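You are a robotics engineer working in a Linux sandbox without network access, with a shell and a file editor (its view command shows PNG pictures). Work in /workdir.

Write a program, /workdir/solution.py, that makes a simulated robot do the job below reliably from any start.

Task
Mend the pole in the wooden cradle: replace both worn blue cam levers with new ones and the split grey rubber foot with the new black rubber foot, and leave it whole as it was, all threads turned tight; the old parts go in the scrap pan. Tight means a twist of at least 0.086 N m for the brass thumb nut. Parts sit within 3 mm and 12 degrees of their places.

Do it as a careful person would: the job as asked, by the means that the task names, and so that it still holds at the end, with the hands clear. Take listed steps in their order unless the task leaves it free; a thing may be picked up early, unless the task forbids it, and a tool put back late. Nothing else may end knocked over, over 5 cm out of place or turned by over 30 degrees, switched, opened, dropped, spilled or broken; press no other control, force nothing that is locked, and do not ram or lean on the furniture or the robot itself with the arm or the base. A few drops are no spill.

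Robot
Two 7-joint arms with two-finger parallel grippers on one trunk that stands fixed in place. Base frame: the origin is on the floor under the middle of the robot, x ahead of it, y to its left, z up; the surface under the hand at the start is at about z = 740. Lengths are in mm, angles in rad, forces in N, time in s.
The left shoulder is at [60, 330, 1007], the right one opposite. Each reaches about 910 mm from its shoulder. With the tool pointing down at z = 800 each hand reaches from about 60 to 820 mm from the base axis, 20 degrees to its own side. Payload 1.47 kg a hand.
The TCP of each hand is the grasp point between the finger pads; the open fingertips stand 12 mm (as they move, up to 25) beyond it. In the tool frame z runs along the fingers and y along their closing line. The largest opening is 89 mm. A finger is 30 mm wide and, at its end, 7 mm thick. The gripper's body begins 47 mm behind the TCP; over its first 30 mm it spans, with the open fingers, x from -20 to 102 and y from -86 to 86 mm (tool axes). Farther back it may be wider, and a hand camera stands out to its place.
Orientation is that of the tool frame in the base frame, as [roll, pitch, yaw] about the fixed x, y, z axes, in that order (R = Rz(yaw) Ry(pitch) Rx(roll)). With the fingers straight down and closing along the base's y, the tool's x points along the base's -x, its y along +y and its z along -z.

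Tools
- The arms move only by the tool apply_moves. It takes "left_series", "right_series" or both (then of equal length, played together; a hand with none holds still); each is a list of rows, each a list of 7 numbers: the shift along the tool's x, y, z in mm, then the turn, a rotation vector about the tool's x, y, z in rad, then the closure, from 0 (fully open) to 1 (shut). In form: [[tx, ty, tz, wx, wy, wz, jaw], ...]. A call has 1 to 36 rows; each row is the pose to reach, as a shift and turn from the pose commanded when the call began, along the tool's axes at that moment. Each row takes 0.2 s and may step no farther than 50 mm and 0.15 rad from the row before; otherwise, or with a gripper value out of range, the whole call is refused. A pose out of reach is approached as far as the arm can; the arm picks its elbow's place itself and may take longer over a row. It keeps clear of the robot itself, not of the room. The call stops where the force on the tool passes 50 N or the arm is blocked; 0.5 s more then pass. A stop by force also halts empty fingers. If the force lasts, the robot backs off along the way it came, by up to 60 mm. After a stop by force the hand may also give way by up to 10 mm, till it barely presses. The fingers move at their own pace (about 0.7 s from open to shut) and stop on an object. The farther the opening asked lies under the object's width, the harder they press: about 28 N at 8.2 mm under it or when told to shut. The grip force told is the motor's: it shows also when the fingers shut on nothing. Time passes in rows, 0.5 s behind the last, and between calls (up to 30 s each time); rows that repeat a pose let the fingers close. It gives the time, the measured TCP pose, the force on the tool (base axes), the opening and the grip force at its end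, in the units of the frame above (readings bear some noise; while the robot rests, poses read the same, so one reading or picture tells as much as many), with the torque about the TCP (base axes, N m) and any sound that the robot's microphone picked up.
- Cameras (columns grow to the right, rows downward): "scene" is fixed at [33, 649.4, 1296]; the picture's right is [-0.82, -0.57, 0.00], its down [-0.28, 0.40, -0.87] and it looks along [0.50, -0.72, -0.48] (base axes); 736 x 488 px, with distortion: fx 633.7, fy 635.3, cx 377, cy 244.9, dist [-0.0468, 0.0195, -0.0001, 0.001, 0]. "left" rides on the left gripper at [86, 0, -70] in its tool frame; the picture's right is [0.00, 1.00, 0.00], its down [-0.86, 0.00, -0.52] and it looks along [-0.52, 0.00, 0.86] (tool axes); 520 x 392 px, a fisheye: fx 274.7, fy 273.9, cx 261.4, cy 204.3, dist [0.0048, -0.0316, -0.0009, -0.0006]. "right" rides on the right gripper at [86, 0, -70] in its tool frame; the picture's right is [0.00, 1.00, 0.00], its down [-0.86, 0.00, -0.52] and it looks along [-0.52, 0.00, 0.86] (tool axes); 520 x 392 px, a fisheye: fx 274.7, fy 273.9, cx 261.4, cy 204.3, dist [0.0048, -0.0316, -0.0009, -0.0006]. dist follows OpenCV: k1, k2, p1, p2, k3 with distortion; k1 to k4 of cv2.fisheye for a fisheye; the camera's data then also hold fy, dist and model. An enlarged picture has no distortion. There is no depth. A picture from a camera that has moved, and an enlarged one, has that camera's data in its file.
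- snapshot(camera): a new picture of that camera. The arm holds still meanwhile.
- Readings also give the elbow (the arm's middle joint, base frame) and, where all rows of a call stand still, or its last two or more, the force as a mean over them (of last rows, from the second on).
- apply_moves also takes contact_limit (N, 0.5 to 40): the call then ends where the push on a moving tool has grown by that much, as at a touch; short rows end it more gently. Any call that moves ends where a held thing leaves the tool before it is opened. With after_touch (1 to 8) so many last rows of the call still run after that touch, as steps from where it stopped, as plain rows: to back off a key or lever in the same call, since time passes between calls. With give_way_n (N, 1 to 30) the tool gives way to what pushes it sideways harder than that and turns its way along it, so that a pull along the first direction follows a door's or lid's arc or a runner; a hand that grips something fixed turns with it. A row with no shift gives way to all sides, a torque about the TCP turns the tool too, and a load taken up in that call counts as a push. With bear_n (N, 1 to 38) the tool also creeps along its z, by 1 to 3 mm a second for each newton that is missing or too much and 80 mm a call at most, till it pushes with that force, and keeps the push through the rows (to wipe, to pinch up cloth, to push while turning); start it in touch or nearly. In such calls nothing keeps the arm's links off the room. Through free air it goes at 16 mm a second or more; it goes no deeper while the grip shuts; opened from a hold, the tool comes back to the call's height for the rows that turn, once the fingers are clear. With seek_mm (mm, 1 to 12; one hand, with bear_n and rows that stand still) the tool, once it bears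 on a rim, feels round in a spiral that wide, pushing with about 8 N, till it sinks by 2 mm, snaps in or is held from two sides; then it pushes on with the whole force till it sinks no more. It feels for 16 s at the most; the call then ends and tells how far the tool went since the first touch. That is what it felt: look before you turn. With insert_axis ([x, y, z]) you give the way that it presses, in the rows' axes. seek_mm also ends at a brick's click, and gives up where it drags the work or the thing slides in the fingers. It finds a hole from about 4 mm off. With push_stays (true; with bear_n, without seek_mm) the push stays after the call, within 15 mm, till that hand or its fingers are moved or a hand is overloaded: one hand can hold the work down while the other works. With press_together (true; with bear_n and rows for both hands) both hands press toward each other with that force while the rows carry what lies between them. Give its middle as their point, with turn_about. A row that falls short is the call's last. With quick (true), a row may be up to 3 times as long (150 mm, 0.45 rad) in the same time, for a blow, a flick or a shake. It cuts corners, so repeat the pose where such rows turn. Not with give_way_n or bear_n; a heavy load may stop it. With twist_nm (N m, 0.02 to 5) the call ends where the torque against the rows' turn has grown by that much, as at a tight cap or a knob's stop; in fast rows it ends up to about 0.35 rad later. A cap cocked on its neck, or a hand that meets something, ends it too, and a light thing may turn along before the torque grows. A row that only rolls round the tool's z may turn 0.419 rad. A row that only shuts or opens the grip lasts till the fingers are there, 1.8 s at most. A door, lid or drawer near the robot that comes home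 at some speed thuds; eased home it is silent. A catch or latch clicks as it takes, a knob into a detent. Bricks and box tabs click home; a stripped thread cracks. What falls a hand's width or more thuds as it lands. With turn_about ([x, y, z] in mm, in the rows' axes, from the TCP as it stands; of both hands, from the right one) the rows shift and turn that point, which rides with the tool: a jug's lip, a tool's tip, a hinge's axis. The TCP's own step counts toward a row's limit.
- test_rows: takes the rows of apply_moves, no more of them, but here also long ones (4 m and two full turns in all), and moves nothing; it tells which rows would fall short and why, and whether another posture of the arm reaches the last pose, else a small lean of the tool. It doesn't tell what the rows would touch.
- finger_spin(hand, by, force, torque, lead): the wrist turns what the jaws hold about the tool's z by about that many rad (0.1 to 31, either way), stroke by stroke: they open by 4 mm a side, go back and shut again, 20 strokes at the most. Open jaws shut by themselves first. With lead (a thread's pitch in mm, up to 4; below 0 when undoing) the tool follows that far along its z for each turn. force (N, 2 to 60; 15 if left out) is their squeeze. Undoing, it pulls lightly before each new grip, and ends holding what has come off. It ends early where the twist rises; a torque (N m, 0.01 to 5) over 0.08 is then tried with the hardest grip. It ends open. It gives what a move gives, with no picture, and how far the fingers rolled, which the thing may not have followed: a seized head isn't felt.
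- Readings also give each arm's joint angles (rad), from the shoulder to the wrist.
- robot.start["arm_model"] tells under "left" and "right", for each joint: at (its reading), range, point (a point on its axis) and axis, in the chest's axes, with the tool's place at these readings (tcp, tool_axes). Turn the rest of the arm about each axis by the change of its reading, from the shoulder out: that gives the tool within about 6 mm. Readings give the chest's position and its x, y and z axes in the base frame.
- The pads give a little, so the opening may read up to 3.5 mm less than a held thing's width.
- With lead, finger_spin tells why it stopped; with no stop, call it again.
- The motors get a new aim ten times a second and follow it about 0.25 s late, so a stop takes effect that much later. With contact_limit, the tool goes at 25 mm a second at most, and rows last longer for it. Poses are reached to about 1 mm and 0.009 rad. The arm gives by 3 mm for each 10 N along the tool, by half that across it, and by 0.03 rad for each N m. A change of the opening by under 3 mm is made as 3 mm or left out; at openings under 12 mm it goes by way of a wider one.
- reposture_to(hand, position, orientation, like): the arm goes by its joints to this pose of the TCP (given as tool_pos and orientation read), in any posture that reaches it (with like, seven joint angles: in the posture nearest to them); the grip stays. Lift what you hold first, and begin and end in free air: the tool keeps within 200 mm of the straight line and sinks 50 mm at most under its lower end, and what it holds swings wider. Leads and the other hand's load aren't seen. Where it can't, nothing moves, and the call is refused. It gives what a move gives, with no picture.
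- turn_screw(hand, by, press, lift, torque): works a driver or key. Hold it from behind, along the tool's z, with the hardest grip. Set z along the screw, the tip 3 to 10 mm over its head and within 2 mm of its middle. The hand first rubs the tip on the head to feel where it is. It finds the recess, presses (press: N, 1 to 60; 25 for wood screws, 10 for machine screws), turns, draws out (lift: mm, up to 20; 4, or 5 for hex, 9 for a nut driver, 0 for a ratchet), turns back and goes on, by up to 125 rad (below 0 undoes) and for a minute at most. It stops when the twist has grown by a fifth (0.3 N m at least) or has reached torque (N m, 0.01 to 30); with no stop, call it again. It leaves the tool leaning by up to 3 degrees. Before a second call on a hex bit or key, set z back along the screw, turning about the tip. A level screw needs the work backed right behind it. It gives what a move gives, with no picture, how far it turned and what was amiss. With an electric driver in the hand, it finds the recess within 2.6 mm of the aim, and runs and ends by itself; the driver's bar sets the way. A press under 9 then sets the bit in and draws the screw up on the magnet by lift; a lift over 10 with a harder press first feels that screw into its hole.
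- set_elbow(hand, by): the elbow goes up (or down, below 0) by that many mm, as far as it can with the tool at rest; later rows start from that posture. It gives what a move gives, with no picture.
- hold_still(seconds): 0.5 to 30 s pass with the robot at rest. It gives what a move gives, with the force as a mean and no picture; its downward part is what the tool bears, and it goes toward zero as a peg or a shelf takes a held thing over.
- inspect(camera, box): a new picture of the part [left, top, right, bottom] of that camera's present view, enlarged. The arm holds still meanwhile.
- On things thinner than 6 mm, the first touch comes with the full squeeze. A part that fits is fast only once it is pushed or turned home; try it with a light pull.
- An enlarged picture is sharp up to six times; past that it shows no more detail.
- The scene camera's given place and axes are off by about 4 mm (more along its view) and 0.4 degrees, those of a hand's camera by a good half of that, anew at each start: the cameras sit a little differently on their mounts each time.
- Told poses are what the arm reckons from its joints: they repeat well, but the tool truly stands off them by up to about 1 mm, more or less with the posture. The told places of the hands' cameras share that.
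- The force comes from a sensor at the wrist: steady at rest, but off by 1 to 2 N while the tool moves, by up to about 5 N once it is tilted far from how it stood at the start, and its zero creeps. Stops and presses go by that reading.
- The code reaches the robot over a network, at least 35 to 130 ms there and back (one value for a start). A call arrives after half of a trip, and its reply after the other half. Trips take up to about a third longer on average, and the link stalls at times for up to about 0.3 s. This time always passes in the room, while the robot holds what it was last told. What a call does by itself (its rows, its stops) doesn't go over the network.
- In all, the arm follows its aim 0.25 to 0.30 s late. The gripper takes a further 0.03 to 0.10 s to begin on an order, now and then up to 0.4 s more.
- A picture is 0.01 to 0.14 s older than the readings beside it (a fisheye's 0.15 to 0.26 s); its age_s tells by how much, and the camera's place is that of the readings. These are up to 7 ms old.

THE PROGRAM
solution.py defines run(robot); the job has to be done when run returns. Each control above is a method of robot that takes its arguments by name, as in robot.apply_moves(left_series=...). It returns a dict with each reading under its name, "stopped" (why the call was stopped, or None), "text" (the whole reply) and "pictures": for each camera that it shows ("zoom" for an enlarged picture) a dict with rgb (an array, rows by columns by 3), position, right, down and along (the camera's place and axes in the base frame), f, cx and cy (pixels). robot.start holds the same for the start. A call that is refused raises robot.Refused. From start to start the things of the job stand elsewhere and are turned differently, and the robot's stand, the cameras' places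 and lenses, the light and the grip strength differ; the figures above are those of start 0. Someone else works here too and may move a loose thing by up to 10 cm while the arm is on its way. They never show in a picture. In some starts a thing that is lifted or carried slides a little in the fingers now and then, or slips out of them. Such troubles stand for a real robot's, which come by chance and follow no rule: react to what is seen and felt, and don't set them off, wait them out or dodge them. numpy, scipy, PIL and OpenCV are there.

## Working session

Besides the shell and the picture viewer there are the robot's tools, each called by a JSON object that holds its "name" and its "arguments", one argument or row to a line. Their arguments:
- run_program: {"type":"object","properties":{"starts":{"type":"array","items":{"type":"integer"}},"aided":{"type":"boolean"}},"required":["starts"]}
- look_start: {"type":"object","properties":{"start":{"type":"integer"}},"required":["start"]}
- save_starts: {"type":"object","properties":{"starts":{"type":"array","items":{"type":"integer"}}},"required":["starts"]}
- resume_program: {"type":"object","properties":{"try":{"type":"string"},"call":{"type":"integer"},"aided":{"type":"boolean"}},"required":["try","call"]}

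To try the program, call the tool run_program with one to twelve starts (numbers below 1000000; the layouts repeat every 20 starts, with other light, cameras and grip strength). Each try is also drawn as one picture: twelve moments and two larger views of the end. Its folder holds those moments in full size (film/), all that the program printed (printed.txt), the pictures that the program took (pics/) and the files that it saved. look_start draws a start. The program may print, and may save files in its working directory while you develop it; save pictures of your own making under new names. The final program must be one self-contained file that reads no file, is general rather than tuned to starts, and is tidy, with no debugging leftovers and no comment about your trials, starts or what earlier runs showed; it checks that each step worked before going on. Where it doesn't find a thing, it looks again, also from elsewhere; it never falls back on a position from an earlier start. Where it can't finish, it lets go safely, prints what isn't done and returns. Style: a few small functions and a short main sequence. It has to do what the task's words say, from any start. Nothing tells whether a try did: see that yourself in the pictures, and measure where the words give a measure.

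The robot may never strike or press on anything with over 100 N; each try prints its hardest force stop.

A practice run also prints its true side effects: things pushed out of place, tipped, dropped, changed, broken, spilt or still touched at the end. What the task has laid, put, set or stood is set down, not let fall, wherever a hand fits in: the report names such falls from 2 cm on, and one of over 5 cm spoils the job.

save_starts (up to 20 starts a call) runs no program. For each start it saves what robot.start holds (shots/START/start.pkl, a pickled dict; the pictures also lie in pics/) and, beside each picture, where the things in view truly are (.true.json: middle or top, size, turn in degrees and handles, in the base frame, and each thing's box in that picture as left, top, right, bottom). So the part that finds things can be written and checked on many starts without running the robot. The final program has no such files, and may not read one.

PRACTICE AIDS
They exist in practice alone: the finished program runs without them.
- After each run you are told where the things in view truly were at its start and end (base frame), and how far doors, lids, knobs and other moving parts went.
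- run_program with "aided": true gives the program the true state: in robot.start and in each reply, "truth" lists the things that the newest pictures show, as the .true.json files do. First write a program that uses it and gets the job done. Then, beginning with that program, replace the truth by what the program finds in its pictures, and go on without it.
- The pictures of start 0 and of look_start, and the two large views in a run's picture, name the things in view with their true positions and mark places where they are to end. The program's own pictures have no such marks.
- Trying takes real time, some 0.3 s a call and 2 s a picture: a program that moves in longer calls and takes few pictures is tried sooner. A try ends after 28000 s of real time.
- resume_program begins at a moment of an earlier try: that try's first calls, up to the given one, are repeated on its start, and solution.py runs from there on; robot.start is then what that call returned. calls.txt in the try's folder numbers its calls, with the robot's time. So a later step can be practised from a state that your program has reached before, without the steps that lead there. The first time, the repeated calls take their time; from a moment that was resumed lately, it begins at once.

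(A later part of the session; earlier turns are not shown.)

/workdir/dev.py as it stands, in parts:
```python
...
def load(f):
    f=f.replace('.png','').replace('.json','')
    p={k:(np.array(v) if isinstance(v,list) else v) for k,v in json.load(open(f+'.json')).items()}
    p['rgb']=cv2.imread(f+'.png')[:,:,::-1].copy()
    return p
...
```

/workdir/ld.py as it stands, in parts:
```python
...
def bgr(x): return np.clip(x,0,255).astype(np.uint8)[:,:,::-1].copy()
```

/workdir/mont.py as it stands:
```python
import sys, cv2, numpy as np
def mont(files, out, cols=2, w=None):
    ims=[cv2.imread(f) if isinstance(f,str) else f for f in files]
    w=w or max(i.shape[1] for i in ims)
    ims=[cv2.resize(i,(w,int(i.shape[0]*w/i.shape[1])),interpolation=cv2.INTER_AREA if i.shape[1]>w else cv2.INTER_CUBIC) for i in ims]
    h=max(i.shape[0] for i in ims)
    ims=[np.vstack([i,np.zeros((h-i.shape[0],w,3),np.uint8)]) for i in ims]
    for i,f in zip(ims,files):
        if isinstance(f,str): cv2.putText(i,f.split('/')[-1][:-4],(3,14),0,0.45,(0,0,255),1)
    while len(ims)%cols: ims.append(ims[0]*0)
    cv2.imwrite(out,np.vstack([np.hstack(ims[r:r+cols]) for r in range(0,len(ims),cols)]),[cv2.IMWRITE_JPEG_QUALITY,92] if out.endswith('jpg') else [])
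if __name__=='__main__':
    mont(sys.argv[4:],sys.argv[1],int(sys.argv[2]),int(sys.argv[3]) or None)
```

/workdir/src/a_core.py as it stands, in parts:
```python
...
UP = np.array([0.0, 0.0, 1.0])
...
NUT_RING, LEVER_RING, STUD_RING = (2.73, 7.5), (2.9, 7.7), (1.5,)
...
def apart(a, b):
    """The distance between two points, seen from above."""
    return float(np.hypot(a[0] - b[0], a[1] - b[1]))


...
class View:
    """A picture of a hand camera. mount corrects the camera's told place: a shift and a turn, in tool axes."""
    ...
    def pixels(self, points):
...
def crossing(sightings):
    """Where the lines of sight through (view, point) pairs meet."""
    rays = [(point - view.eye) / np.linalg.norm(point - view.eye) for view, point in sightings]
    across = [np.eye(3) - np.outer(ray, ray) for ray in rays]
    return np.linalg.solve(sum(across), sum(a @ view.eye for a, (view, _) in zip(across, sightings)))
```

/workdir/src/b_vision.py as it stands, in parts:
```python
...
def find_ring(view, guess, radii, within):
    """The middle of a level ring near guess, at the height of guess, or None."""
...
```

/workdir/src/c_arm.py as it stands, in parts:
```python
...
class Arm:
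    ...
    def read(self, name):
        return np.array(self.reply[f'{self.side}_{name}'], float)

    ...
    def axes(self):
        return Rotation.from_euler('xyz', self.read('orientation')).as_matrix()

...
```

```bash
cd /workdir && ls runs | tail -20 && for s in 21 22 23 24 25 26 27 28 29 30 31 32; do echo "== $s"; grep -E "EVENT|FAILED|over stud" runs/016_start$s/log.txt | cut -c1-220; done
```

```text
013_start6
013_start7
013_start8
014_start0
015_start0
015_start1
015_start2
015_start3
016_start21
016_start22
016_start23
016_start24
016_start25
016_start26
016_start27
016_start28
016_start29
016_start30
016_start31
016_start32
== 21
 436.3 v32 FAILED Trouble('the old lever could not be picked up') ['scrap_lever', 'take']
== 22
 536.6 v36 EVENT left [519.0 241.5 803.7] None stopped in row 1 (left hand): the force on the tool passed its limit at 50 N (the readings are from after the stop); the commanded pose is now the measured one False
 538.2 v36 FAILED Slipped() ['fit_lever', 'take', 'move', '<genexpr>', 'follow']
== 23
 565.1 v35 over stud [37.0 3.9 25.1] miss [0.8 -0.1 -15.2] depth 15.24 [-0.5 0.2 0.8]
 576.8 v36 over stud [36.7 3.9 25.1] miss [0.5 -0.1 -15.5] depth 15.46 [-0.4 0.0 0.5]
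 588.7 v37 over stud [36.8 3.5 25.1] miss [0.1 -0.5 -15.5] depth 15.54 [-0.6 0.1 0.6]
 599.1 v38 over stud [37.0 3.8 25.1] miss [-0.1 -0.6 -7.8] depth 7.84 [-0.2 -1.4 -1.1]
 610.3 v39 over stud [36.7 3.6 25.1] miss [0.2 -0.4 -15.5] depth 15.47 [-0.4 -0.3 0.3]
 612.5 v39 FAILED Trouble('a part does not go over its stud') ['fit_lever', 'put_over_stud']
== 24
 555.5 v35 over stud [36.6 3.7 26.1] miss [0.1 -0.3 -17.4] depth 17.45 [0.4 0.8 0.5]
 572.2 v38 EVENT left [467.5 346.8 794.7] None stopped in row 1 (left hand): the force on the tool passed its limit at 50 N (the readings are from after the stop); the commanded pose is now the measured one False
 584.2 v39 over stud [36.9 3.4 26.3] miss [0.1 0.1 -17.7] depth 17.74 [0.5 0.1 0.1]
 610.6 v43 over stud [-0.0 -0.2 17.5] miss [0.8 0.0 -3.6] depth 3.59 [1.5 -0.1 0.0]
 755.7 v52 over stud [-1.5 -0.3 17.3] miss [0.1 -0.4 -5.2] depth 5.24 [1.2 0.5 0.2]
 902.9 v58 EVENT right [557.3 -105.4 804.5] pop None False
1003.0 v69 EVENT right [558.7 -85.6 805.5] snap None False
== 25
 556.7 v35 over stud [37.9 5.3 25.2] miss [0.4 0.4 1.8] depth -1.78 [-0.9 -0.2 -0.2]
 564.6 v36 over stud [37.9 5.1 25.2] miss [1.0 -0.5 2.0] depth -1.97 [-0.5 -1.4 -0.4]
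 574.8 v37 over stud [37.6 5.0 25.2] miss [0.4 -0.3 -14.6] depth 14.63 [-0.5 -0.3 0.3]
 585.8 v38 over stud [37.7 4.8 25.2] miss [-0.2 -0.2 -13.7] depth 13.73 [-1.0 -0.5 -0.1]
 595.5 v39 over stud [39.9 4.9 25.2] miss [-0.1 -0.8 -5.5] depth 5.54 [-0.5 -1.2 -0.3]
 596.9 v39 FAILED Trouble('a part does not go over its stud') ['fit_lever', 'put_over_stud']
== 26
 550.3 v37 over stud [37.0 5.0 25.8] miss [-0.6 0.0 -14.0] depth 14.00 [0.6 0.2 0.8]
 560.9 v38 over stud [37.0 4.8 25.8] miss [-0.3 0.2 -14.1] depth 14.10 [0.4 -0.2 0.4]
 570.3 v39 over stud [37.2 4.5 25.8] miss [-0.3 -0.7 -3.9] depth 3.91 [0.6 -1.7 -0.2]
 578.0 v40 over stud [37.0 4.3 25.8] miss [0.3 -0.8 2.3] depth -2.30 [0.7 -1.0 -0.2]
 586.4 v41 over stud [36.7 4.2 25.8] miss [-0.1 -0.6 -6.3] depth 6.27 [0.7 -1.7 -0.5]
 587.8 v41 FAILED Trouble('a part does not go over its stud') ['fit_lever', 'put_over_stud']
== 27
 571.5 v37 over stud [37.3 3.6 25.3] miss [0.1 -0.2 -16.9] depth 16.86 [-0.5 0.4 0.5]
 601.4 v41 over stud [37.5 3.9 26.4] miss [0.2 -0.0 -18.2] depth 18.17 [-0.8 0.4 0.5]
 628.8 v45 over stud [-0.1 0.0 17.5] miss [-0.1 0.0 -3.9] depth 3.92 [-0.4 0.3 0.2]
 774.2 v54 over stud [0.2 0.1 17.6] miss [0.3 0.3 -0.3] depth 0.28 [-0.4 0.7 -0.4]
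 783.1 v55 over stud [0.1 0.0 17.6] miss [0.8 0.0 -3.7] depth 3.68 [-0.3 0.5 0.2]
 931.2 v61 EVENT right [509.5 -51.9 804.8] pop None False
 993.6 v64 EVENT right [509.0 -36.5 805.7] snap None False
== 28
 549.2 v37 over stud [36.4 3.9 25.5] miss [0.5 0.0 -11.2] depth 11.19 [-0.2 0.0 0.3]
 558.2 v38 over stud [36.8 3.9 25.5] miss [0.1 -0.7 -0.4] depth 0.39 [-0.3 -0.7 -0.4]
 566.5 v39 over stud [36.5 4.1 25.5] miss [0.0 -1.2 -1.3] depth 1.33 [0.2 -2.2 -0.8]
 574.3 v40 over stud [36.4 4.0 25.5] miss [-0.0 -0.7 0.6] depth -0.61 [0.4 -1.3 -0.3]
 582.5 v41 over stud [36.5 4.0 25.5] miss [0.1 -1.0 -0.6] depth 0.62 [0.1 -0.8 -0.1]
 583.5 v41 FAILED Trouble('a part does not go over its stud') ['fit_lever', 'put_over_stud']
== 29
 536.5 v35 over stud [37.6 4.3 25.0] miss [0.6 -0.5 -16.2] depth 16.25 [-0.1 0.1 0.6]
 564.8 v39 over stud [36.5 4.2 25.2] miss [0.3 -0.3 -15.7] depth 15.68 [0.2 0.2 0.3]
 575.4 v40 over stud [36.6 4.1 25.2] miss [0.1 -0.1 -15.6] depth 15.58 [0.3 0.2 0.3]
 585.9 v41 over stud [36.8 4.3 25.2] miss [-0.0 -0.2 -15.7] depth 15.66 [0.0 0.3 0.4]
 596.6 v42 over stud [36.8 4.3 25.2] miss [-0.1 -0.5 -15.8] depth 15.83 [0.0 0.4 0.4]
 641.5 v50 over stud [-0.9 1.0 17.7] miss [0.1 -0.5 0.8] depth -0.84 [-0.1 0.6 -0.3]
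 649.4 v51 over stud [-0.8 0.8 17.7] miss [1.0 -0.5 -2.5] depth 2.46 [0.8 0.2 0.5]
 787.8 v60 over stud [-0.6 1.0 17.9] miss [0.1 -0.4 -4.2] depth 4.19 [0.5 0.0 0.2]
 932.9 v66 EVENT right [458.8 -153.0 804.0] pop None False
1000.5 v69 EVENT right [459.5 -137.1 806.2] snap None False
== 30
 533.7 v35 over stud [36.5 3.4 25.5] miss [0.5 -0.1 -17.2] depth 17.19 [0.7 0.2 0.4]
 563.2 v39 over stud [36.9 3.4 25.6] miss [0.5 0.0 -16.5] depth 16.53 [0.4 0.0 0.6]
 589.5 v43 over stud [-0.0 -0.7 17.7] miss [0.2 0.1 -3.8] depth 3.78 [1.1 -0.1 0.7]
 729.6 v52 over stud [0.6 -0.7 17.4] miss [0.8 0.2 0.0] depth -0.02 [1.9 0.4 -2.1]
 744.8 v56 FAILED Trouble('a part does not go over its stud') ['screw_on', 'put_over_stud']
== 31
 553.7 v35 over stud [37.8 4.7 25.3] miss [0.1 -0.2 -17.1] depth 17.07 [-0.1 -0.3 1.0]
 580.2 v39 over stud [37.9 4.8 25.1] miss [0.0 -0.7 0.7] depth -0.72 [-0.4 -0.9 0.1]
 588.8 v40 over stud [37.6 4.7 25.1] miss [-0.0 -0.6 -5.8] depth 5.78 [-0.2 -1.4 0.0]
 597.0 v41 over stud [37.7 4.9 25.1] miss [0.4 -0.6 1.2] depth -1.22 [-0.1 -0.4 0.3]
 604.7 v42 over stud [37.8 4.5 25.1] miss [0.1 -0.8 0.4] depth -0.42 [-0.1 -0.6 0.2]
 612.5 v43 over stud [37.4 4.8 25.1] miss [0.3 -0.1 1.1] depth -1.07 [-0.3 -0.4 0.1]
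 613.5 v43 FAILED Trouble('a part does not go over its stud') ['fit_lever', 'put_over_stud']
== 32
 540.5 v35 over stud [37.3 5.1 25.6] miss [0.5 0.1 -16.8] depth 16.77 [0.5 -0.5 0.1]
 568.1 v39 over stud [36.9 5.2 25.2] miss [-0.8 -1.1 -6.4] depth 6.40 [0.7 -1.6 -0.8]
 576.2 v40 over stud [37.1 5.0 25.2] miss [0.3 -0.4 2.4] depth -2.44 [-0.1 -1.2 0.0]
 584.4 v41 over stud [36.8 4.9 25.2] miss [-0.4 -0.7 -4.1] depth 4.06 [0.5 -1.3 -0.7]
 593.1 v42 over stud [37.0 5.2 25.2] miss [-0.1 -1.1 -5.1] depth 5.11 [1.1 -1.7 -0.8]
 601.9 v43 over stud [37.0 5.4 25.2] miss [-0.1 -0.8 -3.7] depth 3.71 [0.4 -1.4 -0.5]
 603.1 v43 FAILED Trouble('a part does not go over its stud') ['fit_lever', 'put_over_stud']
```

```bash
cd /workdir && cat ld.py vt.py; ls runs/016_start22; cat runs/016_start22/printed.txt | head -30; nproc
```

```text
import pickle, glob, sys, numpy as np, cv2
from mont import mont
def logs(run):
    return {int(f.split('start')[1].split('/')[0]): pickle.load(open(f,'rb')) for f in sorted(glob.glob(f'runs/{run}_start*/log.pkl'))}
def bgr(x): return np.clip(x,0,255).astype(np.uint8)[:,:,::-1].copy()
import sys
exec(open('src/a_core.py').read()); exec(open('src/b_vision.py').read()); exec(open('src/b2_shapes.py').read())
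from ld import *
np.set_printoptions(precision=2, suppress=True, linewidth=150)
BOARDS={0:(458,40),1:(608,240),2:(558,140),3:(508,40),4:(508,140),5:(508,190),6:(408,140),7:(458,190),8:(558,190),9:(408,90),10:(508,140),11:(408,190),12:(558,90),13:(458,140),14:(558,40),15:(508,40),16:(458,40),17:(508,190),18:(458,90),19:(458,240)}
def studs(s): b=np.array([*BOARDS[s%20],811.]); return [b+[28,-95,0],b+[28,-20,0]]
calls.txt
film
film.png
free_25.png
free_327.png
free_421.png
free_60.png
log.txt
pics
printed.txt
solution.py
views.pkl
FAILED Slipped() ['fit_lever', 'take', 'move', '<genexpr>', 'follow'] 538.2
2
```

```bash
cd /workdir && awk '$1>=520 && $1<=560' runs/016_start22/log.txt | cut -c1-200; echo; awk '$1>=558 && $1<=590' runs/016_start24/log.txt | cut -c1-200
```

```text
 520.2   ~l [516.6 241.0 814.2] e [-0.6 -0.7 -0.0] y 1.45 F [0.3 0.2 0.2] op 24.0 6  
 522.4   ~l [517.0 241.1 802.5] e [-0.0 -0.4 0.3] y 1.45 F [0.0 0.2 0.0] op 24.0 8  
 523.8   ~l [517.2 240.6 803.1] e [0.2 -0.9 0.9] y 1.45 F [0.4 -0.4 2.1] op 0.0 2  
 525.0   ~l [517.1 240.9 802.0] e [0.1 -0.6 -0.2] y 1.45 F [0.1 0.1 0.4] op 24.0 2  
 526.5   ~l [516.7 240.7 865.1] e [-0.3 -0.8 0.4] y 1.45 F [0.5 0.1 0.2] op 24.0 4  
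 527.7   ~l [507.9 249.0 864.7] e [-0.4 -0.1 -0.0] y 1.57 F [0.3 0.0 0.0] op 24.0 3  
 527.7 v35 close new lever 0.77 [509.1 209.5 764.2] 1.45
 527.7 v35 ring 2.90 score 0.82 share 0.92 off [0.1 -1.3 0.0]
 530.1   ~l [508.9 198.2 864.7] e [-0.3 0.1 -0.0] y 1.57 F [0.4 0.0 -0.1] op 24.0 4  
 530.1 v36 ring 2.90 score 0.81 share 0.90 off [0.2 2.2 0.0]
 530.1 v36 take new lever [509.3 206.3 771.0] [518.1 242.5 800.8] 1.45
 531.6   ~l [518.3 242.6 864.9] e [0.2 0.1 0.2] y 1.45 F [0.3 0.0 -0.3] op 24.0 4  
 533.4   ~l [518.0 242.0 812.4] e [-0.1 -0.5 -0.4] y 1.45 F [0.1 0.2 -0.1] op 24.0 6  
 535.6   ~l [518.2 242.0 801.4] e [0.1 -0.4 0.6] y 1.45 F [0.2 0.2 -0.1] op 24.0 8  
 536.6   ~l [519.0 241.5 803.7] e [0.9 -0.9 2.9] y 1.45 F [1.0 0.6 3.3] op 5.5 2 stopped in row 1 (left hand): the force on the tool passed its limit at 50 N (the readings are from after the stop); th
 536.6 v36 EVENT left [519.0 241.5 803.7] None stopped in row 1 (left hand): the force on the tool passed its limit at 50 N (the readings are from after the stop); the commanded pose is now the measur
 538.2   ~l [518.7 242.0 816.3] e [-0.3 0.5 -1.4] y 1.45 F [0.1 0.1 0.1] op 0.0 5  
 538.2 v36 FAILED Slipped() ['fit_lever', 'take', 'move', '<genexpr>', 'follow']

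 559.1   ~l [537.0 111.1 864.8] e [-0.2 -0.2 -0.4] y 1.57 F [0.9 0.7 -0.7] op 14.0 3  
 559.1 v36 on stud 0.73 [0.7 -0.7 0.0] -0.07
 563.1   ~l [460.7 350.5 865.4] e [0.7 -0.2 0.2] y 1.57 F [0.8 0.3 -0.2] op 14.0 10  
 563.1 v37 close new lever 0.63 [458.9 310.4 764.7] 1.47
 563.1 v37 ring 2.90 score 0.82 share 0.96 off [-0.1 0.1 0.0]
 565.6   ~l [458.9 300.5 865.4] e [0.3 -0.0 0.2] y 1.57 F [0.8 0.5 -0.6] op 14.0 4  
 565.6 v38 ring 2.90 score 0.87 share 0.99 off [0.1 -0.2 0.0]
 565.6 v38 take new lever [458.8 310.7 764.0] [466.9 347.1 793.8] 1.47
 567.1   ~l [467.2 347.2 865.3] e [0.3 0.1 0.1] y 1.47 F [0.6 0.3 -0.7] op 24.1 4  
 568.9   ~l [467.6 347.1 805.9] e [0.7 0.0 0.1] y 1.47 F [0.6 0.8 -0.4] op 24.1 6  
 571.3   ~l [467.0 347.0 793.5] e [-0.1 -0.1 -0.3] y 1.47 F [0.7 0.6 -0.5] op 24.1 9  
 572.2   ~l [467.5 346.8 794.7] e [0.4 -0.3 0.9] y 1.47 F [0.0 0.8 3.4] op 5.6 2 stopped in row 1 (left hand): the force on the tool passed its limit at 50 N (the readings are from after the stop); th
 572.2 v38 EVENT left [467.5 346.8 794.7] None stopped in row 1 (left hand): the force on the tool passed its limit at 50 N (the readings are from after the stop); the commanded pose is now the measur
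 573.8   ~l [466.9 346.9 807.5] e [-0.6 0.1 -1.2] y 1.47 F [1.1 1.0 -0.7] op 5.6 5  
 575.0   ~l [466.6 346.7 863.6] e [-0.9 -0.1 -1.6] y 1.47 F [0.9 0.5 -0.7] op 5.6 3  
 577.2   ~l [547.0 166.4 863.8] e [-0.2 0.0 -1.4] y 1.46 F [0.8 0.7 -0.7] op 5.6 8  
 578.6   ~l [547.4 167.0 849.9] e [0.2 0.6 -1.6] y 1.46 F [0.8 0.4 -0.5] op 5.6 4  
 578.6 v39 ring 1.50 score 0.88 share 1.00 off [0.4 -0.5 0.0]
 578.6 v39 ring 2.90 score 0.71 share 0.98 off [1.5 -0.4 0.0]
 579.8   ~l [545.1 156.9 848.5] e [0.2 0.6 -1.0] y 1.46 F [0.9 0.4 -0.6] op 5.6 2  
 580.6   ~l [545.2 156.8 842.9] e [0.3 0.5 -0.6] y 1.46 F [0.7 0.6 -0.3] op 5.6 1  
 584.2   ~l [545.0 156.4 823.8] e [0.1 0.1 2.3] y 1.46 F [0.5 0.1 0.1] op 5.6 15 stopped in row 15 (left hand): the force on the tool changed by as much as was asked; the commanded pose now lies on th
 584.2 v39 over stud [36.9 3.4 26.3] miss [0.1 0.1 -17.7] depth 17.74 [0.5 0.1 0.1]
 585.4   ~l [545.1 156.4 823.8] e [0.2 0.1 0.0] y 1.46 F [0.5 0.2 -0.5] op 14.0 2  
 586.6   ~l [544.8 156.4 865.2] e [-0.1 0.1 -0.0] y 1.46 F [1.0 0.3 -0.5] op 14.0 3  
 587.8   ~l [537.0 186.1 864.7] e [-0.4 -0.2 -0.5] y 1.57 F [0.3 0.3 -0.2] op 14.0 3  
 587.8 v40 on stud 0.75 [0.4 -0.3 0.0] -0.07
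```

```bash
cd /workdir && awk '$1>=535 && $1<=570' runs/016_start28/log.txt | cut -c1-330; echo; awk '$1>=395 && $1<=412' runs/016_start21/log.txt | cut -c1-200
```

```text
 536.3   ~l [516.6 292.7 801.0] e [0.5 -0.2 0.1] y 1.49 F [-0.5 0.2 0.0] op 24.0 9  
 538.2   ~l [516.6 292.8 801.0] e [0.5 -0.1 0.1] y 1.49 F [-0.5 0.2 0.0] op 5.5 2  
 539.8   ~l [516.1 293.0 814.8] e [-0.0 0.1 -0.1] y 1.49 F [-0.4 0.1 -0.3] op 5.5 5  
 541.0   ~l [516.0 293.1 865.1] e [-0.1 0.2 -0.1] y 1.49 F [-0.1 -0.3 -0.2] op 5.5 3  
 543.0   ~l [597.3 139.9 864.9] e [0.4 0.0 -0.3] y 1.47 F [0.1 -0.1 -0.1] op 5.5 7  
 544.4   ~l [597.3 139.6 850.7] e [0.4 -0.3 -0.0] y 1.47 F [-0.4 0.4 -0.1] op 5.5 4  
 544.4 v37 ring 1.50 score 0.96 share 1.00 off [0.2 -1.0 0.0]
 544.4 v37 ring 2.90 score 0.75 share 1.00 off [1.1 0.3 0.0]
 545.6   ~l [595.5 129.0 849.0] e [0.6 0.4 0.2] y 1.47 F [-0.3 0.1 -0.2] op 5.5 2  
 546.4   ~l [595.2 128.7 841.9] e [0.3 0.1 -0.9] y 1.47 F [-0.5 -0.3 -0.5] op 5.5 1  
 549.2   ~l [595.4 128.6 829.6] e [0.5 0.0 8.8] y 1.47 F [-0.2 0.0 0.3] op 5.5 15 stopped in row 11 (left hand): the force on the tool changed by as much as was asked; the commanded pose now lies on the row's line, as far along as the tool got 
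 549.2 v37 over stud [36.4 3.9 25.5] miss [0.5 0.0 -11.2] depth 11.19 [-0.2 0.0 0.3]
 551.1   ~l [594.7 128.5 844.6] e [-0.2 -0.1 -0.2] y 1.47 F [-0.3 0.0 -0.3] op 5.5 6  
 552.1   ~l [595.0 128.7 864.8] e [0.1 0.1 -0.4] y 1.47 F [-0.3 -0.1 -0.2] op 5.5 2  
 553.3   ~l [596.7 138.5 864.9] e [0.7 -0.0 -0.3] y 1.47 F [-0.5 0.1 -0.3] op 5.5 3  
 554.7   ~l [596.1 138.5 850.6] e [0.1 -0.0 -0.1] y 1.47 F [-0.2 0.0 -0.1] op 5.5 4  
 554.7 v38 ring 1.50 score 0.91 share 1.00 off [-0.5 1.7 0.0]
 554.7 v38 ring 2.90 score 0.74 share 1.00 off [0.0 -0.5 0.0]
 555.9   ~l [594.8 130.5 848.2] e [0.4 -0.2 -0.6] y 1.47 F [-0.3 0.1 -0.3] op 5.5 2  
 556.9   ~l [594.2 130.1 842.6] e [-0.2 -0.6 -0.2] y 1.47 F [0.8 -3.0 -0.4] op 5.5 1  
 558.2   ~l [594.5 130.0 840.4] e [0.1 -0.7 19.6] y 1.47 F [-0.3 -0.7 -0.4] op 5.5 15 stopped in row 4 (left hand): the force on the tool changed by as much as was asked; the commanded pose now lies on the row's line, as far along as the tool got 
 558.2 v38 over stud [36.8 3.9 25.5] miss [0.1 -0.7 -0.4] depth 0.39 [-0.3 -0.7 -0.4]
 559.3   ~l [594.6 130.0 845.7] e [0.2 -0.7 0.9] y 1.47 F [-0.2 -0.7 0.2] op 5.5 2  
 560.3   ~l [594.6 130.4 866.3] e [0.2 -0.3 1.1] y 1.47 F [-0.3 0.0 -0.2] op 5.5 2  
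 561.5   ~l [595.0 140.8 866.1] e [-0.5 0.1 0.9] y 1.47 F [-0.4 0.1 -0.2] op 5.5 3  
 562.9   ~l [595.7 140.9 851.6] e [0.2 0.2 0.9] y 1.47 F [-0.4 0.1 -0.1] op 5.5 4  
 562.9 v39 ring 1.50 score 0.94 share 1.00 off [-0.5 1.1 0.0]
 562.9 v39 ring 2.90 score 0.72 share 0.99 off [-0.2 0.4 0.0]
 564.1   ~l [594.3 131.6 849.4] e [0.0 0.2 0.7] y 1.47 F [-0.4 0.2 -0.2] op 5.5 2  
 564.9   ~l [594.5 130.3 843.4] e [0.2 -1.1 0.7] y 1.47 F [0.3 -1.6 -0.1] op 5.5 1  
 566.5   ~l [594.3 130.2 839.4] e [0.0 -1.2 18.7] y 1.47 F [0.2 -2.2 -0.8] op 5.5 15 stopped in row 5 (left hand): the force on the tool changed by as much as was asked; the commanded pose now lies on the row's line, as far along as the tool got 
 566.5 v39 over stud [36.5 4.1 25.5] miss [0.0 -1.2 -1.3] depth 1.33 [0.2 -2.2 -0.8]
 567.5   ~l [594.4 130.6 845.3] e [0.1 -0.8 0.6] y 1.47 F [0.6 -3.0 -1.3] op 5.5 2  
 568.5   ~l [594.2 132.0 866.0] e [-0.1 0.6 0.8] y 1.47 F [-0.3 0.2 -0.3] op 5.5 2  
 569.8   ~l [595.3 141.1 866.2] e [0.1 -0.3 1.0] y 1.47 F [-0.3 -0.2 -0.2] op 5.5 3  

 395.0   ~r [568.7 59.9 797.4] e [-0.6 -0.4 0.5] y -4.69 F [0.1 0.4 0.9] op 0.0 2  
 396.2   ~r [568.6 59.9 797.3] e [-0.7 -0.4 0.4] y -4.69 F [0.0 0.9 0.5] op 24.0 2  
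 397.6   ~r [568.6 60.4 865.8] e [-0.7 0.1 0.3] y -4.69 F [-0.1 0.0 0.2] op 24.0 4  
 398.8   ~r [565.8 64.5 865.7] e [-0.2 0.0 0.2] y -4.71 F [0.7 0.4 0.5] op 24.0 3  
 398.8 v27 close old lever 0.66 [567.5 26.5 759.0] 1.59
 398.8 v27 ring 2.90 score 0.74 share 0.91 off [-0.6 -0.8 0.0]
 401.1   ~r [566.8 16.0 865.8] e [-0.3 0.2 0.3] y -4.71 F [0.3 0.6 0.4] op 24.0 4  
 401.1 v28 ring 2.90 score 0.88 share 1.00 off [-0.3 2.2 0.0]
 401.1 v28 take old lever [566.9 23.8 766.4] [570.6 60.9 796.2] 1.59
 402.6   ~r [570.1 61.5 866.0] e [-0.5 0.6 0.5] y -4.69 F [0.2 0.2 -0.1] op 24.0 4  
 404.5   ~r [570.4 60.3 808.8] e [-0.2 -0.6 0.6] y -4.69 F [0.3 0.4 0.3] op 24.0 6  
 406.9   ~r [570.6 60.9 795.5] e [0.1 0.2 -0.7] y -4.69 F [0.1 0.2 0.9] op 24.0 9  
 408.3   ~r [571.1 60.9 797.2] e [0.6 0.2 1.0] y -4.69 F [0.2 0.3 3.4] op 0.0 2  
 409.5   ~r [570.6 60.8 795.9] e [0.1 0.1 -0.3] y -4.69 F [0.0 0.6 0.3] op 24.0 2  
 410.9   ~r [569.9 60.8 864.9] e [-0.6 0.1 -0.6] y -4.69 F [-0.1 0.1 -0.6] op 24.0 4  
```

```bash
cd /workdir && for s in 21 22 23 24 25 26 27 28 29 30 31 32; do echo "== $s: $(grep -E ' take ' runs/016_start$s/log.txt | sed -E 's/.* (v[0-9]+) take ([a-z ]+) \[[-0-9.]+ [-0-9.]+ ([0-9.]+)\].*/\1 \2 \3;/' | tr '\n' ' ')"; done
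cat > vt.py <<'E'
import sys, pickle
def log(*a): print(*[np.round(x,2) if isinstance(x,(float,np.ndarray,np.floating)) else x for x in a])
exec(open('src/a_core.py').read()); exec(open('src/b_vision.py').read())
from ld import *
np.set_printoptions(precision=2, suppress=True, linewidth=150)
BOARDS={0:(458,40),1:(608,240),2:(558,140),3:(508,40),4:(508,140),5:(508,190),6:(408,140),7:(458,190),8:(558,190),9:(408,90),10:(508,140),11:(408,190),12:(558,90),13:(458,140),14:(558,40),15:(508,40),16:(458,40),17:(508,190),18:(458,90),19:(458,240)}
def studs(s): b=np.array([*BOARDS[s%20],811.]); return [b+[28,-95,0],b+[28,-20,0]]
def views(run):
    out=[]
    for d in pickle.load(open(f'runs/{run}/views.pkl','rb')):
        pic=dict(d['pic']); pic['rgb']=cv2.imdecode(d['jpg'],1)[:,:,::-1]
        v=View(pic,d['tool'],d['mount']); v.pos=d['pos']; v.side=d['side']; out.append(v)
    return out
def sheet(name, ims, cols, w=480):
    ims=[cv2.resize(i,(w,int(w*i.shape[0]/i.shape[1])),interpolation=cv2.INTER_AREA if i.shape[1]>w else cv2.INTER_CUBIC) for i in ims]
    h=max(i.shape[0] for i in ims); rows=-(-len(ims)//cols)
    S=np.zeros((rows*h,cols*w,3),np.uint8)
    for k,i in enumerate(ims): S[k//cols*h:k//cols*h+i.shape[0],k%cols*w:(k%cols+1)*w]=i
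    cv2.imwrite(name,S)
E
cat > tmp/a.py <<'E'
exec(open('vt.py').read())
ims=[]
for r,ii in (('016_start22',(35,36)),('016_start21',(27,28)),('016_start28',(35,36))):
    V=views(r); ims+=[bgr(V[i].picture['rgb']) for i in ii]
sheet('tmp/a.jpg',ims,2,560)
E
python3 tmp/a.py
```

```text
== 21: v26 old lever 767.1; v28 old lever 766.4; v30 old lever 766.6; v32 old lever 767.1; 
== 22: v26 old lever 759.2; v31 old lever 760.7; v34 new lever 772.4; v36 new lever 771.0; 
== 23: v26 old lever 763.2; v31 old lever 764.1; v34 new lever 766.6; 
== 24: v26 old lever 763.0; v31 old lever 763.7; v34 new lever 764.2; v38 new lever 764.0; v42 nut 759.9; v51 nut 758.5; v68 new foot 765.7; 
== 25: v26 old lever 762.6; v31 old lever 762.7; v34 new lever 768.4; 
== 26: v28 old lever 757.7; v33 old lever 757.8; v36 new lever 767.8; 
== 27: v28 old lever 762.4; v33 old lever 763.3; v36 new lever 765.0; v40 new lever 763.8; v44 nut 759.9; v53 nut 760.0; v63 new foot 765.8; 
== 28: v26 old lever 759.7; v31 old lever 759.9; v34 new lever 772.4; v36 new lever 771.1; 
== 29: v26 old lever 759.1; v31 old lever 760.0; v34 new lever 766.3; v38 new lever 767.1; v45 nut 760.9; v49 nut 761.7; v59 nut 759.8; v68 new foot 765.8; 
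== 30: v26 old lever 760.8; v31 old lever 762.8; v34 new lever 764.7; v38 new lever 764.6; v42 nut 759.9; v51 nut 761.0; 
== 31: v26 old lever 760.0; v31 old lever 759.1; v34 new lever 764.4; v38 new lever 765.9; 
== 32: v26 old lever 758.5; v31 old lever 759.3; v34 new lever 765.3; v38 new lever 767.5; 
```

View /workdir/tmp/a.jpg

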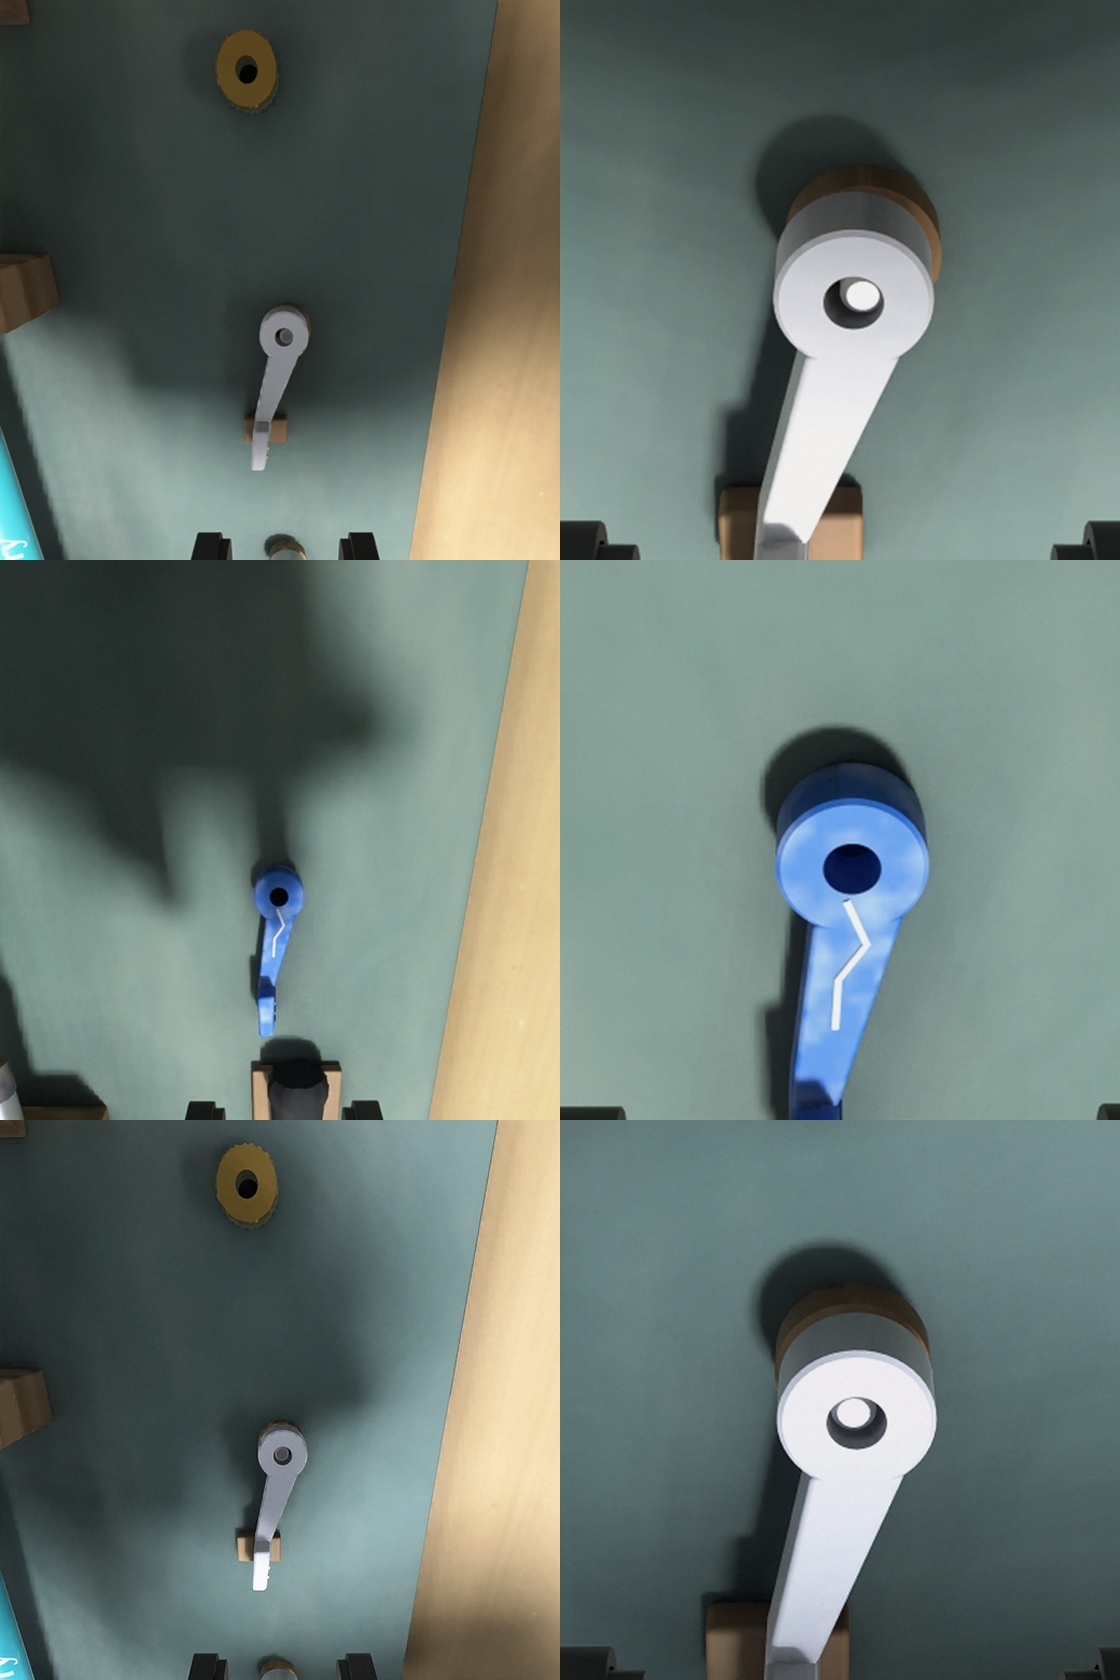

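```bash
cd /workdir && for s in 21 22 23 24 25 26 27 28 29 30 31 32; do echo "== $s"; grep -E ' mount ' runs/016_start$s/log.txt | awk 'NR==4||NR==7' | cut -c8-200; done
cat > tmp/a.py <<'E'
exec(open('vt.py').read())
for r,ii in (('016_start22',(35,36)),('016_start21',(27,28))):
    V=views(r)
    for i in ii:
        p=V[i].picture; print({k:v for k,v in p.items() if k!='rgb'}, p['rgb'].shape, V[i].pos)
E
python3 tmp/a.py
```

```text
== 21
v5 mount [-0.6 1.6 -0.1] [0.8 -1.6 -0.4] [636.6 144.0 810.5 636.3 219.9 810.5] rms 0.73 1.50
v9 mount [0.2 -1.6 -0.6] [-4.8 -5.5 0.4] [640.6 146.3 810.5 640.1 225.6 810.5] rms 1.18 2.99
== 22
v5 mount [-1.3 0.9 1.7] [0.1 0.5 0.1] [586.9 44.2 809.7 587.0 122.4 809.7] rms 0.45 0.88
v9 mount [1.0 1.1 0.7] [-1.6 0.3 -0.0] [586.9 45.4 809.7 586.8 121.4 809.7] rms 0.54 1.13
== 23
v5 mount [-0.1 -0.6 0.2] [1.5 -0.8 0.3] [537.3 -54.9 810.3 536.9 21.0 810.3] rms 0.67 1.25
v9 mount [0.8 1.4 0.4] [-0.6 -0.4 -0.2] [535.5 -56.0 810.3 535.9 21.8 810.3] rms 0.43 1.25
== 24
v5 mount [0.8 -1.4 1.7] [-2.4 -1.4 0.3] [537.0 45.5 810.2 537.2 119.8 810.2] rms 0.61 1.15
v9 mount [1.7 -1.3 -0.2] [-1.0 1.5 0.1] [535.3 44.1 810.2 535.2 121.7 810.2] rms 1.08 2.17
== 25
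v5 mount [-0.3 3.3 1.1] [-1.1 -3.7 -1.9] [536.5 93.7 810.8 536.2 170.5 810.8] rms 1.35 2.93
v9 mount [-0.5 0.0 -0.5] [1.0 3.0 0.2] [536.4 94.4 810.8 536.3 170.8 810.8] rms 1.22 2.10
== 26
v5 mount [0.4 0.5 -0.2] [-2.1 0.3 0.0] [435.5 44.1 810.1 435.6 120.5 810.1] rms 0.34 0.66
v9 mount [-0.2 2.8 0.4] [-2.1 -3.6 -0.4] [437.3 45.0 810.1 437.1 118.8 810.1] rms 0.31 0.76
== 27
v5 mount [-0.8 -2.1 1.5] [-0.1 -0.5 0.5] [486.9 94.9 810.3 487.0 169.7 810.3] rms 0.89 1.91
v9 mount [1.8 0.8 0.5] [-2.2 3.8 -0.2] [486.6 95.3 810.3 486.8 171.2 810.3] rms 0.48 0.91
== 28
v5 mount [-0.7 -1.2 1.3] [3.1 -0.9 1.2] [587.3 93.8 810.2 586.9 172.1 810.2] rms 0.69 1.39
v9 mount [2.0 -0.5 0.8] [3.5 -1.3 0.0] [586.2 95.8 810.2 586.2 170.8 810.2] rms 0.31 0.62
== 29
v5 mount [-2.6 -1.6 0.9] [1.9 -1.9 0.9] [436.4 -6.4 810.3 436.2 69.4 810.3] rms 0.89 1.75
v9 mount [-0.7 -0.2 -0.4] [4.0 -0.3 0.7] [437.4 -3.6 810.3 437.1 71.4 810.3] rms 0.96 2.07
== 30
v5 mount [1.9 -1.6 1.7] [-1.3 0.0 0.0] [536.7 45.9 810.2 536.6 120.9 810.2] rms 0.62 1.22
v9 mount [0.2 -1.6 1.4] [3.1 -1.8 0.0] [535.8 46.3 810.2 535.5 121.9 810.2] rms 1.05 2.20
== 31
v5 mount [-0.2 1.1 -0.4] [-0.2 1.7 -0.4] [435.8 95.9 810.0 435.9 170.1 810.0] rms 0.35 0.82
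v9 mount [-0.0 -1.4 2.7] [-1.9 -0.5 0.5] [436.6 93.8 810.0 436.8 169.0 810.0] rms 0.64 1.43
== 32
v5 mount [1.7 2.4 1.0] [-0.3 -2.5 -0.5] [585.2 -5.3 810.3 585.7 70.2 810.3] rms 0.49 0.85
v9 mount [1.9 0.3 1.2] [1.1 1.7 -0.3] [586.4 -6.4 810.3 586.3 68.6 810.3] rms 0.67 1.77
{'position': array([508.1, 163.2, 935.2]), 'right': array([-1.,  0., -0.]), 'down': array([0.  , 0.86, 0.52]), 'along': array([ 0.  ,  0.52, -0.86]), 'f': 461.7, 'cx': 267.6, 'cy': 447.9, 'age_s': 0.159} (520, 520, 3) [507.9 249.  864.7]
{'position': array([509.2, 112.7, 935.3]), 'right': array([-1.,  0., -0.]), 'down': array([0.  , 0.86, 0.52]), 'along': array([ 0.  ,  0.52, -0.86]), 'f': 1753.4, 'cx': 275.5, 'cy': 308.0, 'age_s': 0.188} (520, 520, 3) [508.9 198.2 864.7]
{'position': array([567.5, -20.9, 937.8]), 'right': array([-1.  , -0.01,  0.  ]), 'down': array([-0.01,  0.86,  0.51]), 'along': array([-0.01,  0.51, -0.86]), 'f': 503.1, 'cx': 258.1, 'cy': 456.3, 'age_s': 0.182} (520, 520, 3) [565.8  64.5 865.7]
{'position': array([568.8, -69.8, 937.3]), 'right': array([-1.  , -0.01,  0.01]), 'down': array([-0.  ,  0.86,  0.51]), 'along': array([-0.01,  0.51, -0.86]), 'f': 1750.6, 'cx': 262.8, 'cy': 347.3, 'age_s': 0.186} (520, 520, 3) [566.8  16.  865.8]
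```

```bash
cd /workdir && ls shots/0 shots/0/pics 2>/dev/null | head; python3 - <<'E'
import json,glob,numpy as np
for s in range(20):
    d={}
    for f in glob.glob(f'shots/{s}/**/*.true.json',recursive=True):
        j=json.load(open(f))
        for t in (j if isinstance(j,list) else j.get('things',j)): d[t['name']]=t
    if s==0:
        for k,v in d.items(): print(k,{a:b for a,b in v.items() if a not in('name','box')})
E
```

```text
shots/0:
pics
start.pkl

shots/0/pics:
000_left.json
000_left.png
000_left.true.json
000_right.json
000_right.png
white cam lever {'centre': [410.0, 128.0, 770.0], 'size': [52.0, 20.0, 18.0], 'yaw': -90.0, 'tilt': 0, 'foot_top_z': [761.0, 779.0]}
brass thumb nut {'centre': [486.0, -55.0, 805.0], 'size': [16.0, 15.0, 12.0], 'yaw': -90.0, 'tilt': 0, 'foot_top_z': [799.0, 811.0]}
black rubber foot {'centre': [408.0, -90.0, 767.0], 'size': [23.0, 23.0, 36.0], 'yaw': -90.0, 'tilt': 90, 'foot_top_z': [755.0, 778.0]}
worn blue cam lever {'centre': [488.0, -37.0, 799.0], 'size': [52.0, 20.0, 18.0], 'yaw': -90.0, 'tilt': 0, 'foot_top_z': [790.0, 808.0]}
split grey rubber foot {'centre': [508.0, -184.0, 787.0], 'size': [23.0, 23.0, 36.0], 'yaw': 180.0, 'tilt': 90, 'foot_top_z': [775.0, 798.0]}
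scrap pan {'centre': [507.0, -390.0, 773.0], 'size': [128.0, 128.0, 36.0], 'yaw': 86.0, 'tilt': 0, 'foot_top_z': [755.0, 791.0]}
teal hire pole {'centre': [500.0, 135.0, 793.0], 'size': [650.0, 47.0, 44.0], 'yaw': -90.0, 'tilt': 0, 'foot_top_z': [771.0, 815.0]}
pole service board {'centre': [458.0, 40.0, 769.0], 'size': [880.0, 210.0, 59.0], 'yaw': -90.0, 'tilt': 0, 'foot_top_z': [740.0, 799.0]}
```

```bash
cd /workdir && cat > tmp/a.py <<'E'
exec(open('vt.py').read())
import re
log=lambda *a:None
def solve(sightings,nuts,use):
    def tops(x): return np.column_stack([x[6:10].reshape(2, 2), [x[10]] * 2])
    def misses(x):
        seen = [(View(view.picture, view.tool, x[:6]).pixels(tops(x)[nut])[0] - pixel) * 1000 / view.picture['f'] for view, nut, pixel in sightings]
        return np.r_[np.ravel(seen), x[:3] / 3, x[3:6] / 0.005, (x[10] - nuts[0, 2]) / 0.05, use*(apart(*tops(x))-75)/0.05]
    fit = least_squares(misses, np.r_[np.zeros(6), nuts[:, :2].ravel(), nuts[0, 2]], loss='soft_l1', x_scale='jac')
    return fit.x[:6], tops(fit.x), fit.fun[:-8].std()
for s in range(21,33):
    r=f'016_start{s}'; V=views(r); L=open(f'runs/{r}/log.txt').read()
    ms=re.findall(r'v(\d+) mount \[.*?\] \[.*?\] \[(.*?)\]',L)
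    for side,m in (('left',ms[3]),('right',ms[-1])):
        last=int(m[0]); nuts=np.array(m[1].split(),float).reshape(2,3)
        ids=[i for i in range(10) if V[i].side==side and i<=last and V[i].picture.get('model')!='fisheye'][-4:]
        mt=V[[i for i in range(last+1,len(V)) if V[i].side==side][0]].mount if 0 else None
        S=[]
        for i in ids:
            for k in (0,1):
                ring=find_ring(V[i],nuts[k],NUT_RING,10)
                if ring is not None: S.append((V[i],k,V[i].pixels(ring)[0]))
        mount,tops,rms=solve(S,nuts,1)
        hs=[]
        for v,name,o in re.findall(r'v(\d+) take (old lever|new lever|nut) \[(.*?)\]',L):
            v=int(v)
            if V[v].side!=side: continue
            o=np.array(o.split(),float); top=6 if name=='nut' else 4.5
            P=[]
            for i in (v-1,v):
                ring=find_ring(V[i],o+top*UP,NUT_RING if name=='nut' else LEVER_RING,4)
                old=V[i]; new=View(old.picture,old.tool,mount)
                ray=old.axes.T@(ring-old.eye); P.append((new,new.eye+new.axes@ray))
            hs.append((name[:3],round(crossing(P)[2]-top-nuts[0,2],1)))
        print(s,side,mount[:3],mount[3:]*1000,'err',(tops[:,:2]-np.array(studs(s))[:,:2]).ravel(),round(rms,2),[f'{a}{b}' for a,b in hs])
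E
python3 tmp/a.py
```

```text
21 left [-1.69  1.6   1.41] [ 0.69 -1.44 -0.38] err [ 0.56 -0.57  0.29 -0.57] 0.73 []
21 right [-4.28 -1.57  6.12] [-5.31 -5.84  0.35] err [1.21 0.38 0.78 0.38] 1.22 ['old-50.1', 'old-50.7', 'old-50.5', 'old-50.1']
22 left [-4.76  0.88  7.09] [-0.2   0.02  0.5 ] err [0.83 0.76 0.96 0.76] 0.71 ['new-42.6', 'new-44.1']
22 right [-0.06  1.07  2.23] [-1.62  0.3  -0.02] err [0.88 0.92 0.81 0.92] 0.54 ['old-52.0', 'old-50.5']
23 left [-0.99 -0.6   1.6 ] [ 1.41 -0.8   0.26] err [1.26 0.55 0.95 0.55] 0.67 ['new-45.1']
23 right [-2.25  1.3   4.88] [-0.93 -0.58 -0.2 ] err [-0.51  0.37 -0.06  0.38] 0.46 ['old-51.6', 'old-50.6']
24 left [ 1.59 -1.4   0.53] [-2.51 -1.48  0.31] err [0.94 0.12 1.2  0.12] 0.62 ['new-44.8', 'new-45.0', 'nut-49.1', 'nut-50.6']
24 right [-1.15 -1.33  3.98] [-1.19  1.47  0.09] err [-0.7   0.43 -0.81  0.43] 1.16 ['old-51.4', 'old-50.7']
25 left [-2.32  3.25  4.08] [-1.44 -3.9  -1.83] err [ 0.44 -0.45  0.2  -0.45] 1.27 ['new-45.4']
25 right [-2.03  0.03  1.63] [0.9  3.31 0.2 ] err [0.37 0.07 0.3  0.08] 1.23 ['old-50.3', 'old-50.3']
26 left [-1.27  0.51  2.14] [-2.22  0.4   0.04] err [-0.53 -0.2  -0.42 -0.19] 0.37 ['new-44.7']
26 right [ 1.19  2.81 -1.58] [-2.26 -3.76 -0.38] err [ 1.35 -0.6   1.13 -0.6 ] 0.33 ['old-50.5', 'old-50.4']
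27 left [-0.49 -2.12  0.99] [-0.14 -0.61  0.52] err [ 0.91 -0.2   0.98 -0.2 ] 0.91 ['new-44.8', 'new-46.0', 'nut-49.9', 'nut-49.8']
27 right [0.89 0.75 1.81] [-2.3   3.83 -0.16] err [0.67 0.75 0.8  0.75] 0.5 ['old-49.2', 'old-48.4']
28 left [-4.38 -1.32  6.74] [ 1.9  -0.43  1.18] err [1.14 0.5  0.83 0.5 ] 0.67 ['new-43.2', 'new-44.5']
28 right [ 1.96 -0.54  0.82] [ 3.55 -1.27  0.  ] err [0.23 0.76 0.17 0.76] 0.31 ['old-50.4', 'old-50.3']
29 left [-3.46 -1.58  2.22] [ 1.74 -1.67  0.87] err [ 0.36 -1.01  0.14 -1.01] 0.86 ['new-45.4', 'new-44.5', 'nut-50.7', 'nut-49.9', 'nut-51.8']
29 right [-0.65 -0.2  -0.43] [ 4.07 -0.3   0.69] err [1.42 1.41 1.13 1.41] 0.96 ['old-51.1', 'old-50.3']
30 left [ 2.03 -1.61  1.62] [-1.34  0.    0.01] err [0.67 0.9  0.57 0.9 ] 0.62 ['new-45.4', 'new-45.5', 'nut-50.2', 'nut-49.1']
30 right [-0.44 -1.59  2.22] [ 3.05 -1.78  0.01] err [-0.16  1.59 -0.45  1.59] 1.04 ['old-50.3', 'old-48.3']
31 left [ 0.76  1.12 -1.75] [-0.3   1.66 -0.35] err [-0.15  0.52 -0.15  0.52] 0.34 ['new-44.3', 'new-42.8']
31 right [-0.31 -1.35  3.1 ] [-1.86 -0.62  0.55] err [ 0.64 -1.09  0.77 -1.09] 0.64 ['old-50.4', 'old-51.4']
32 left [1.12 2.35 1.81] [-0.33 -2.55 -0.47] err [-0.76 -0.09 -0.34 -0.09] 0.5 ['new-45.8', 'new-43.5']
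32 right [1.83 0.31 1.28] [ 1.24  1.9  -0.27] err [ 0.36 -1.39  0.32 -1.39] 0.6 ['old-51.9', 'old-51.1']
```

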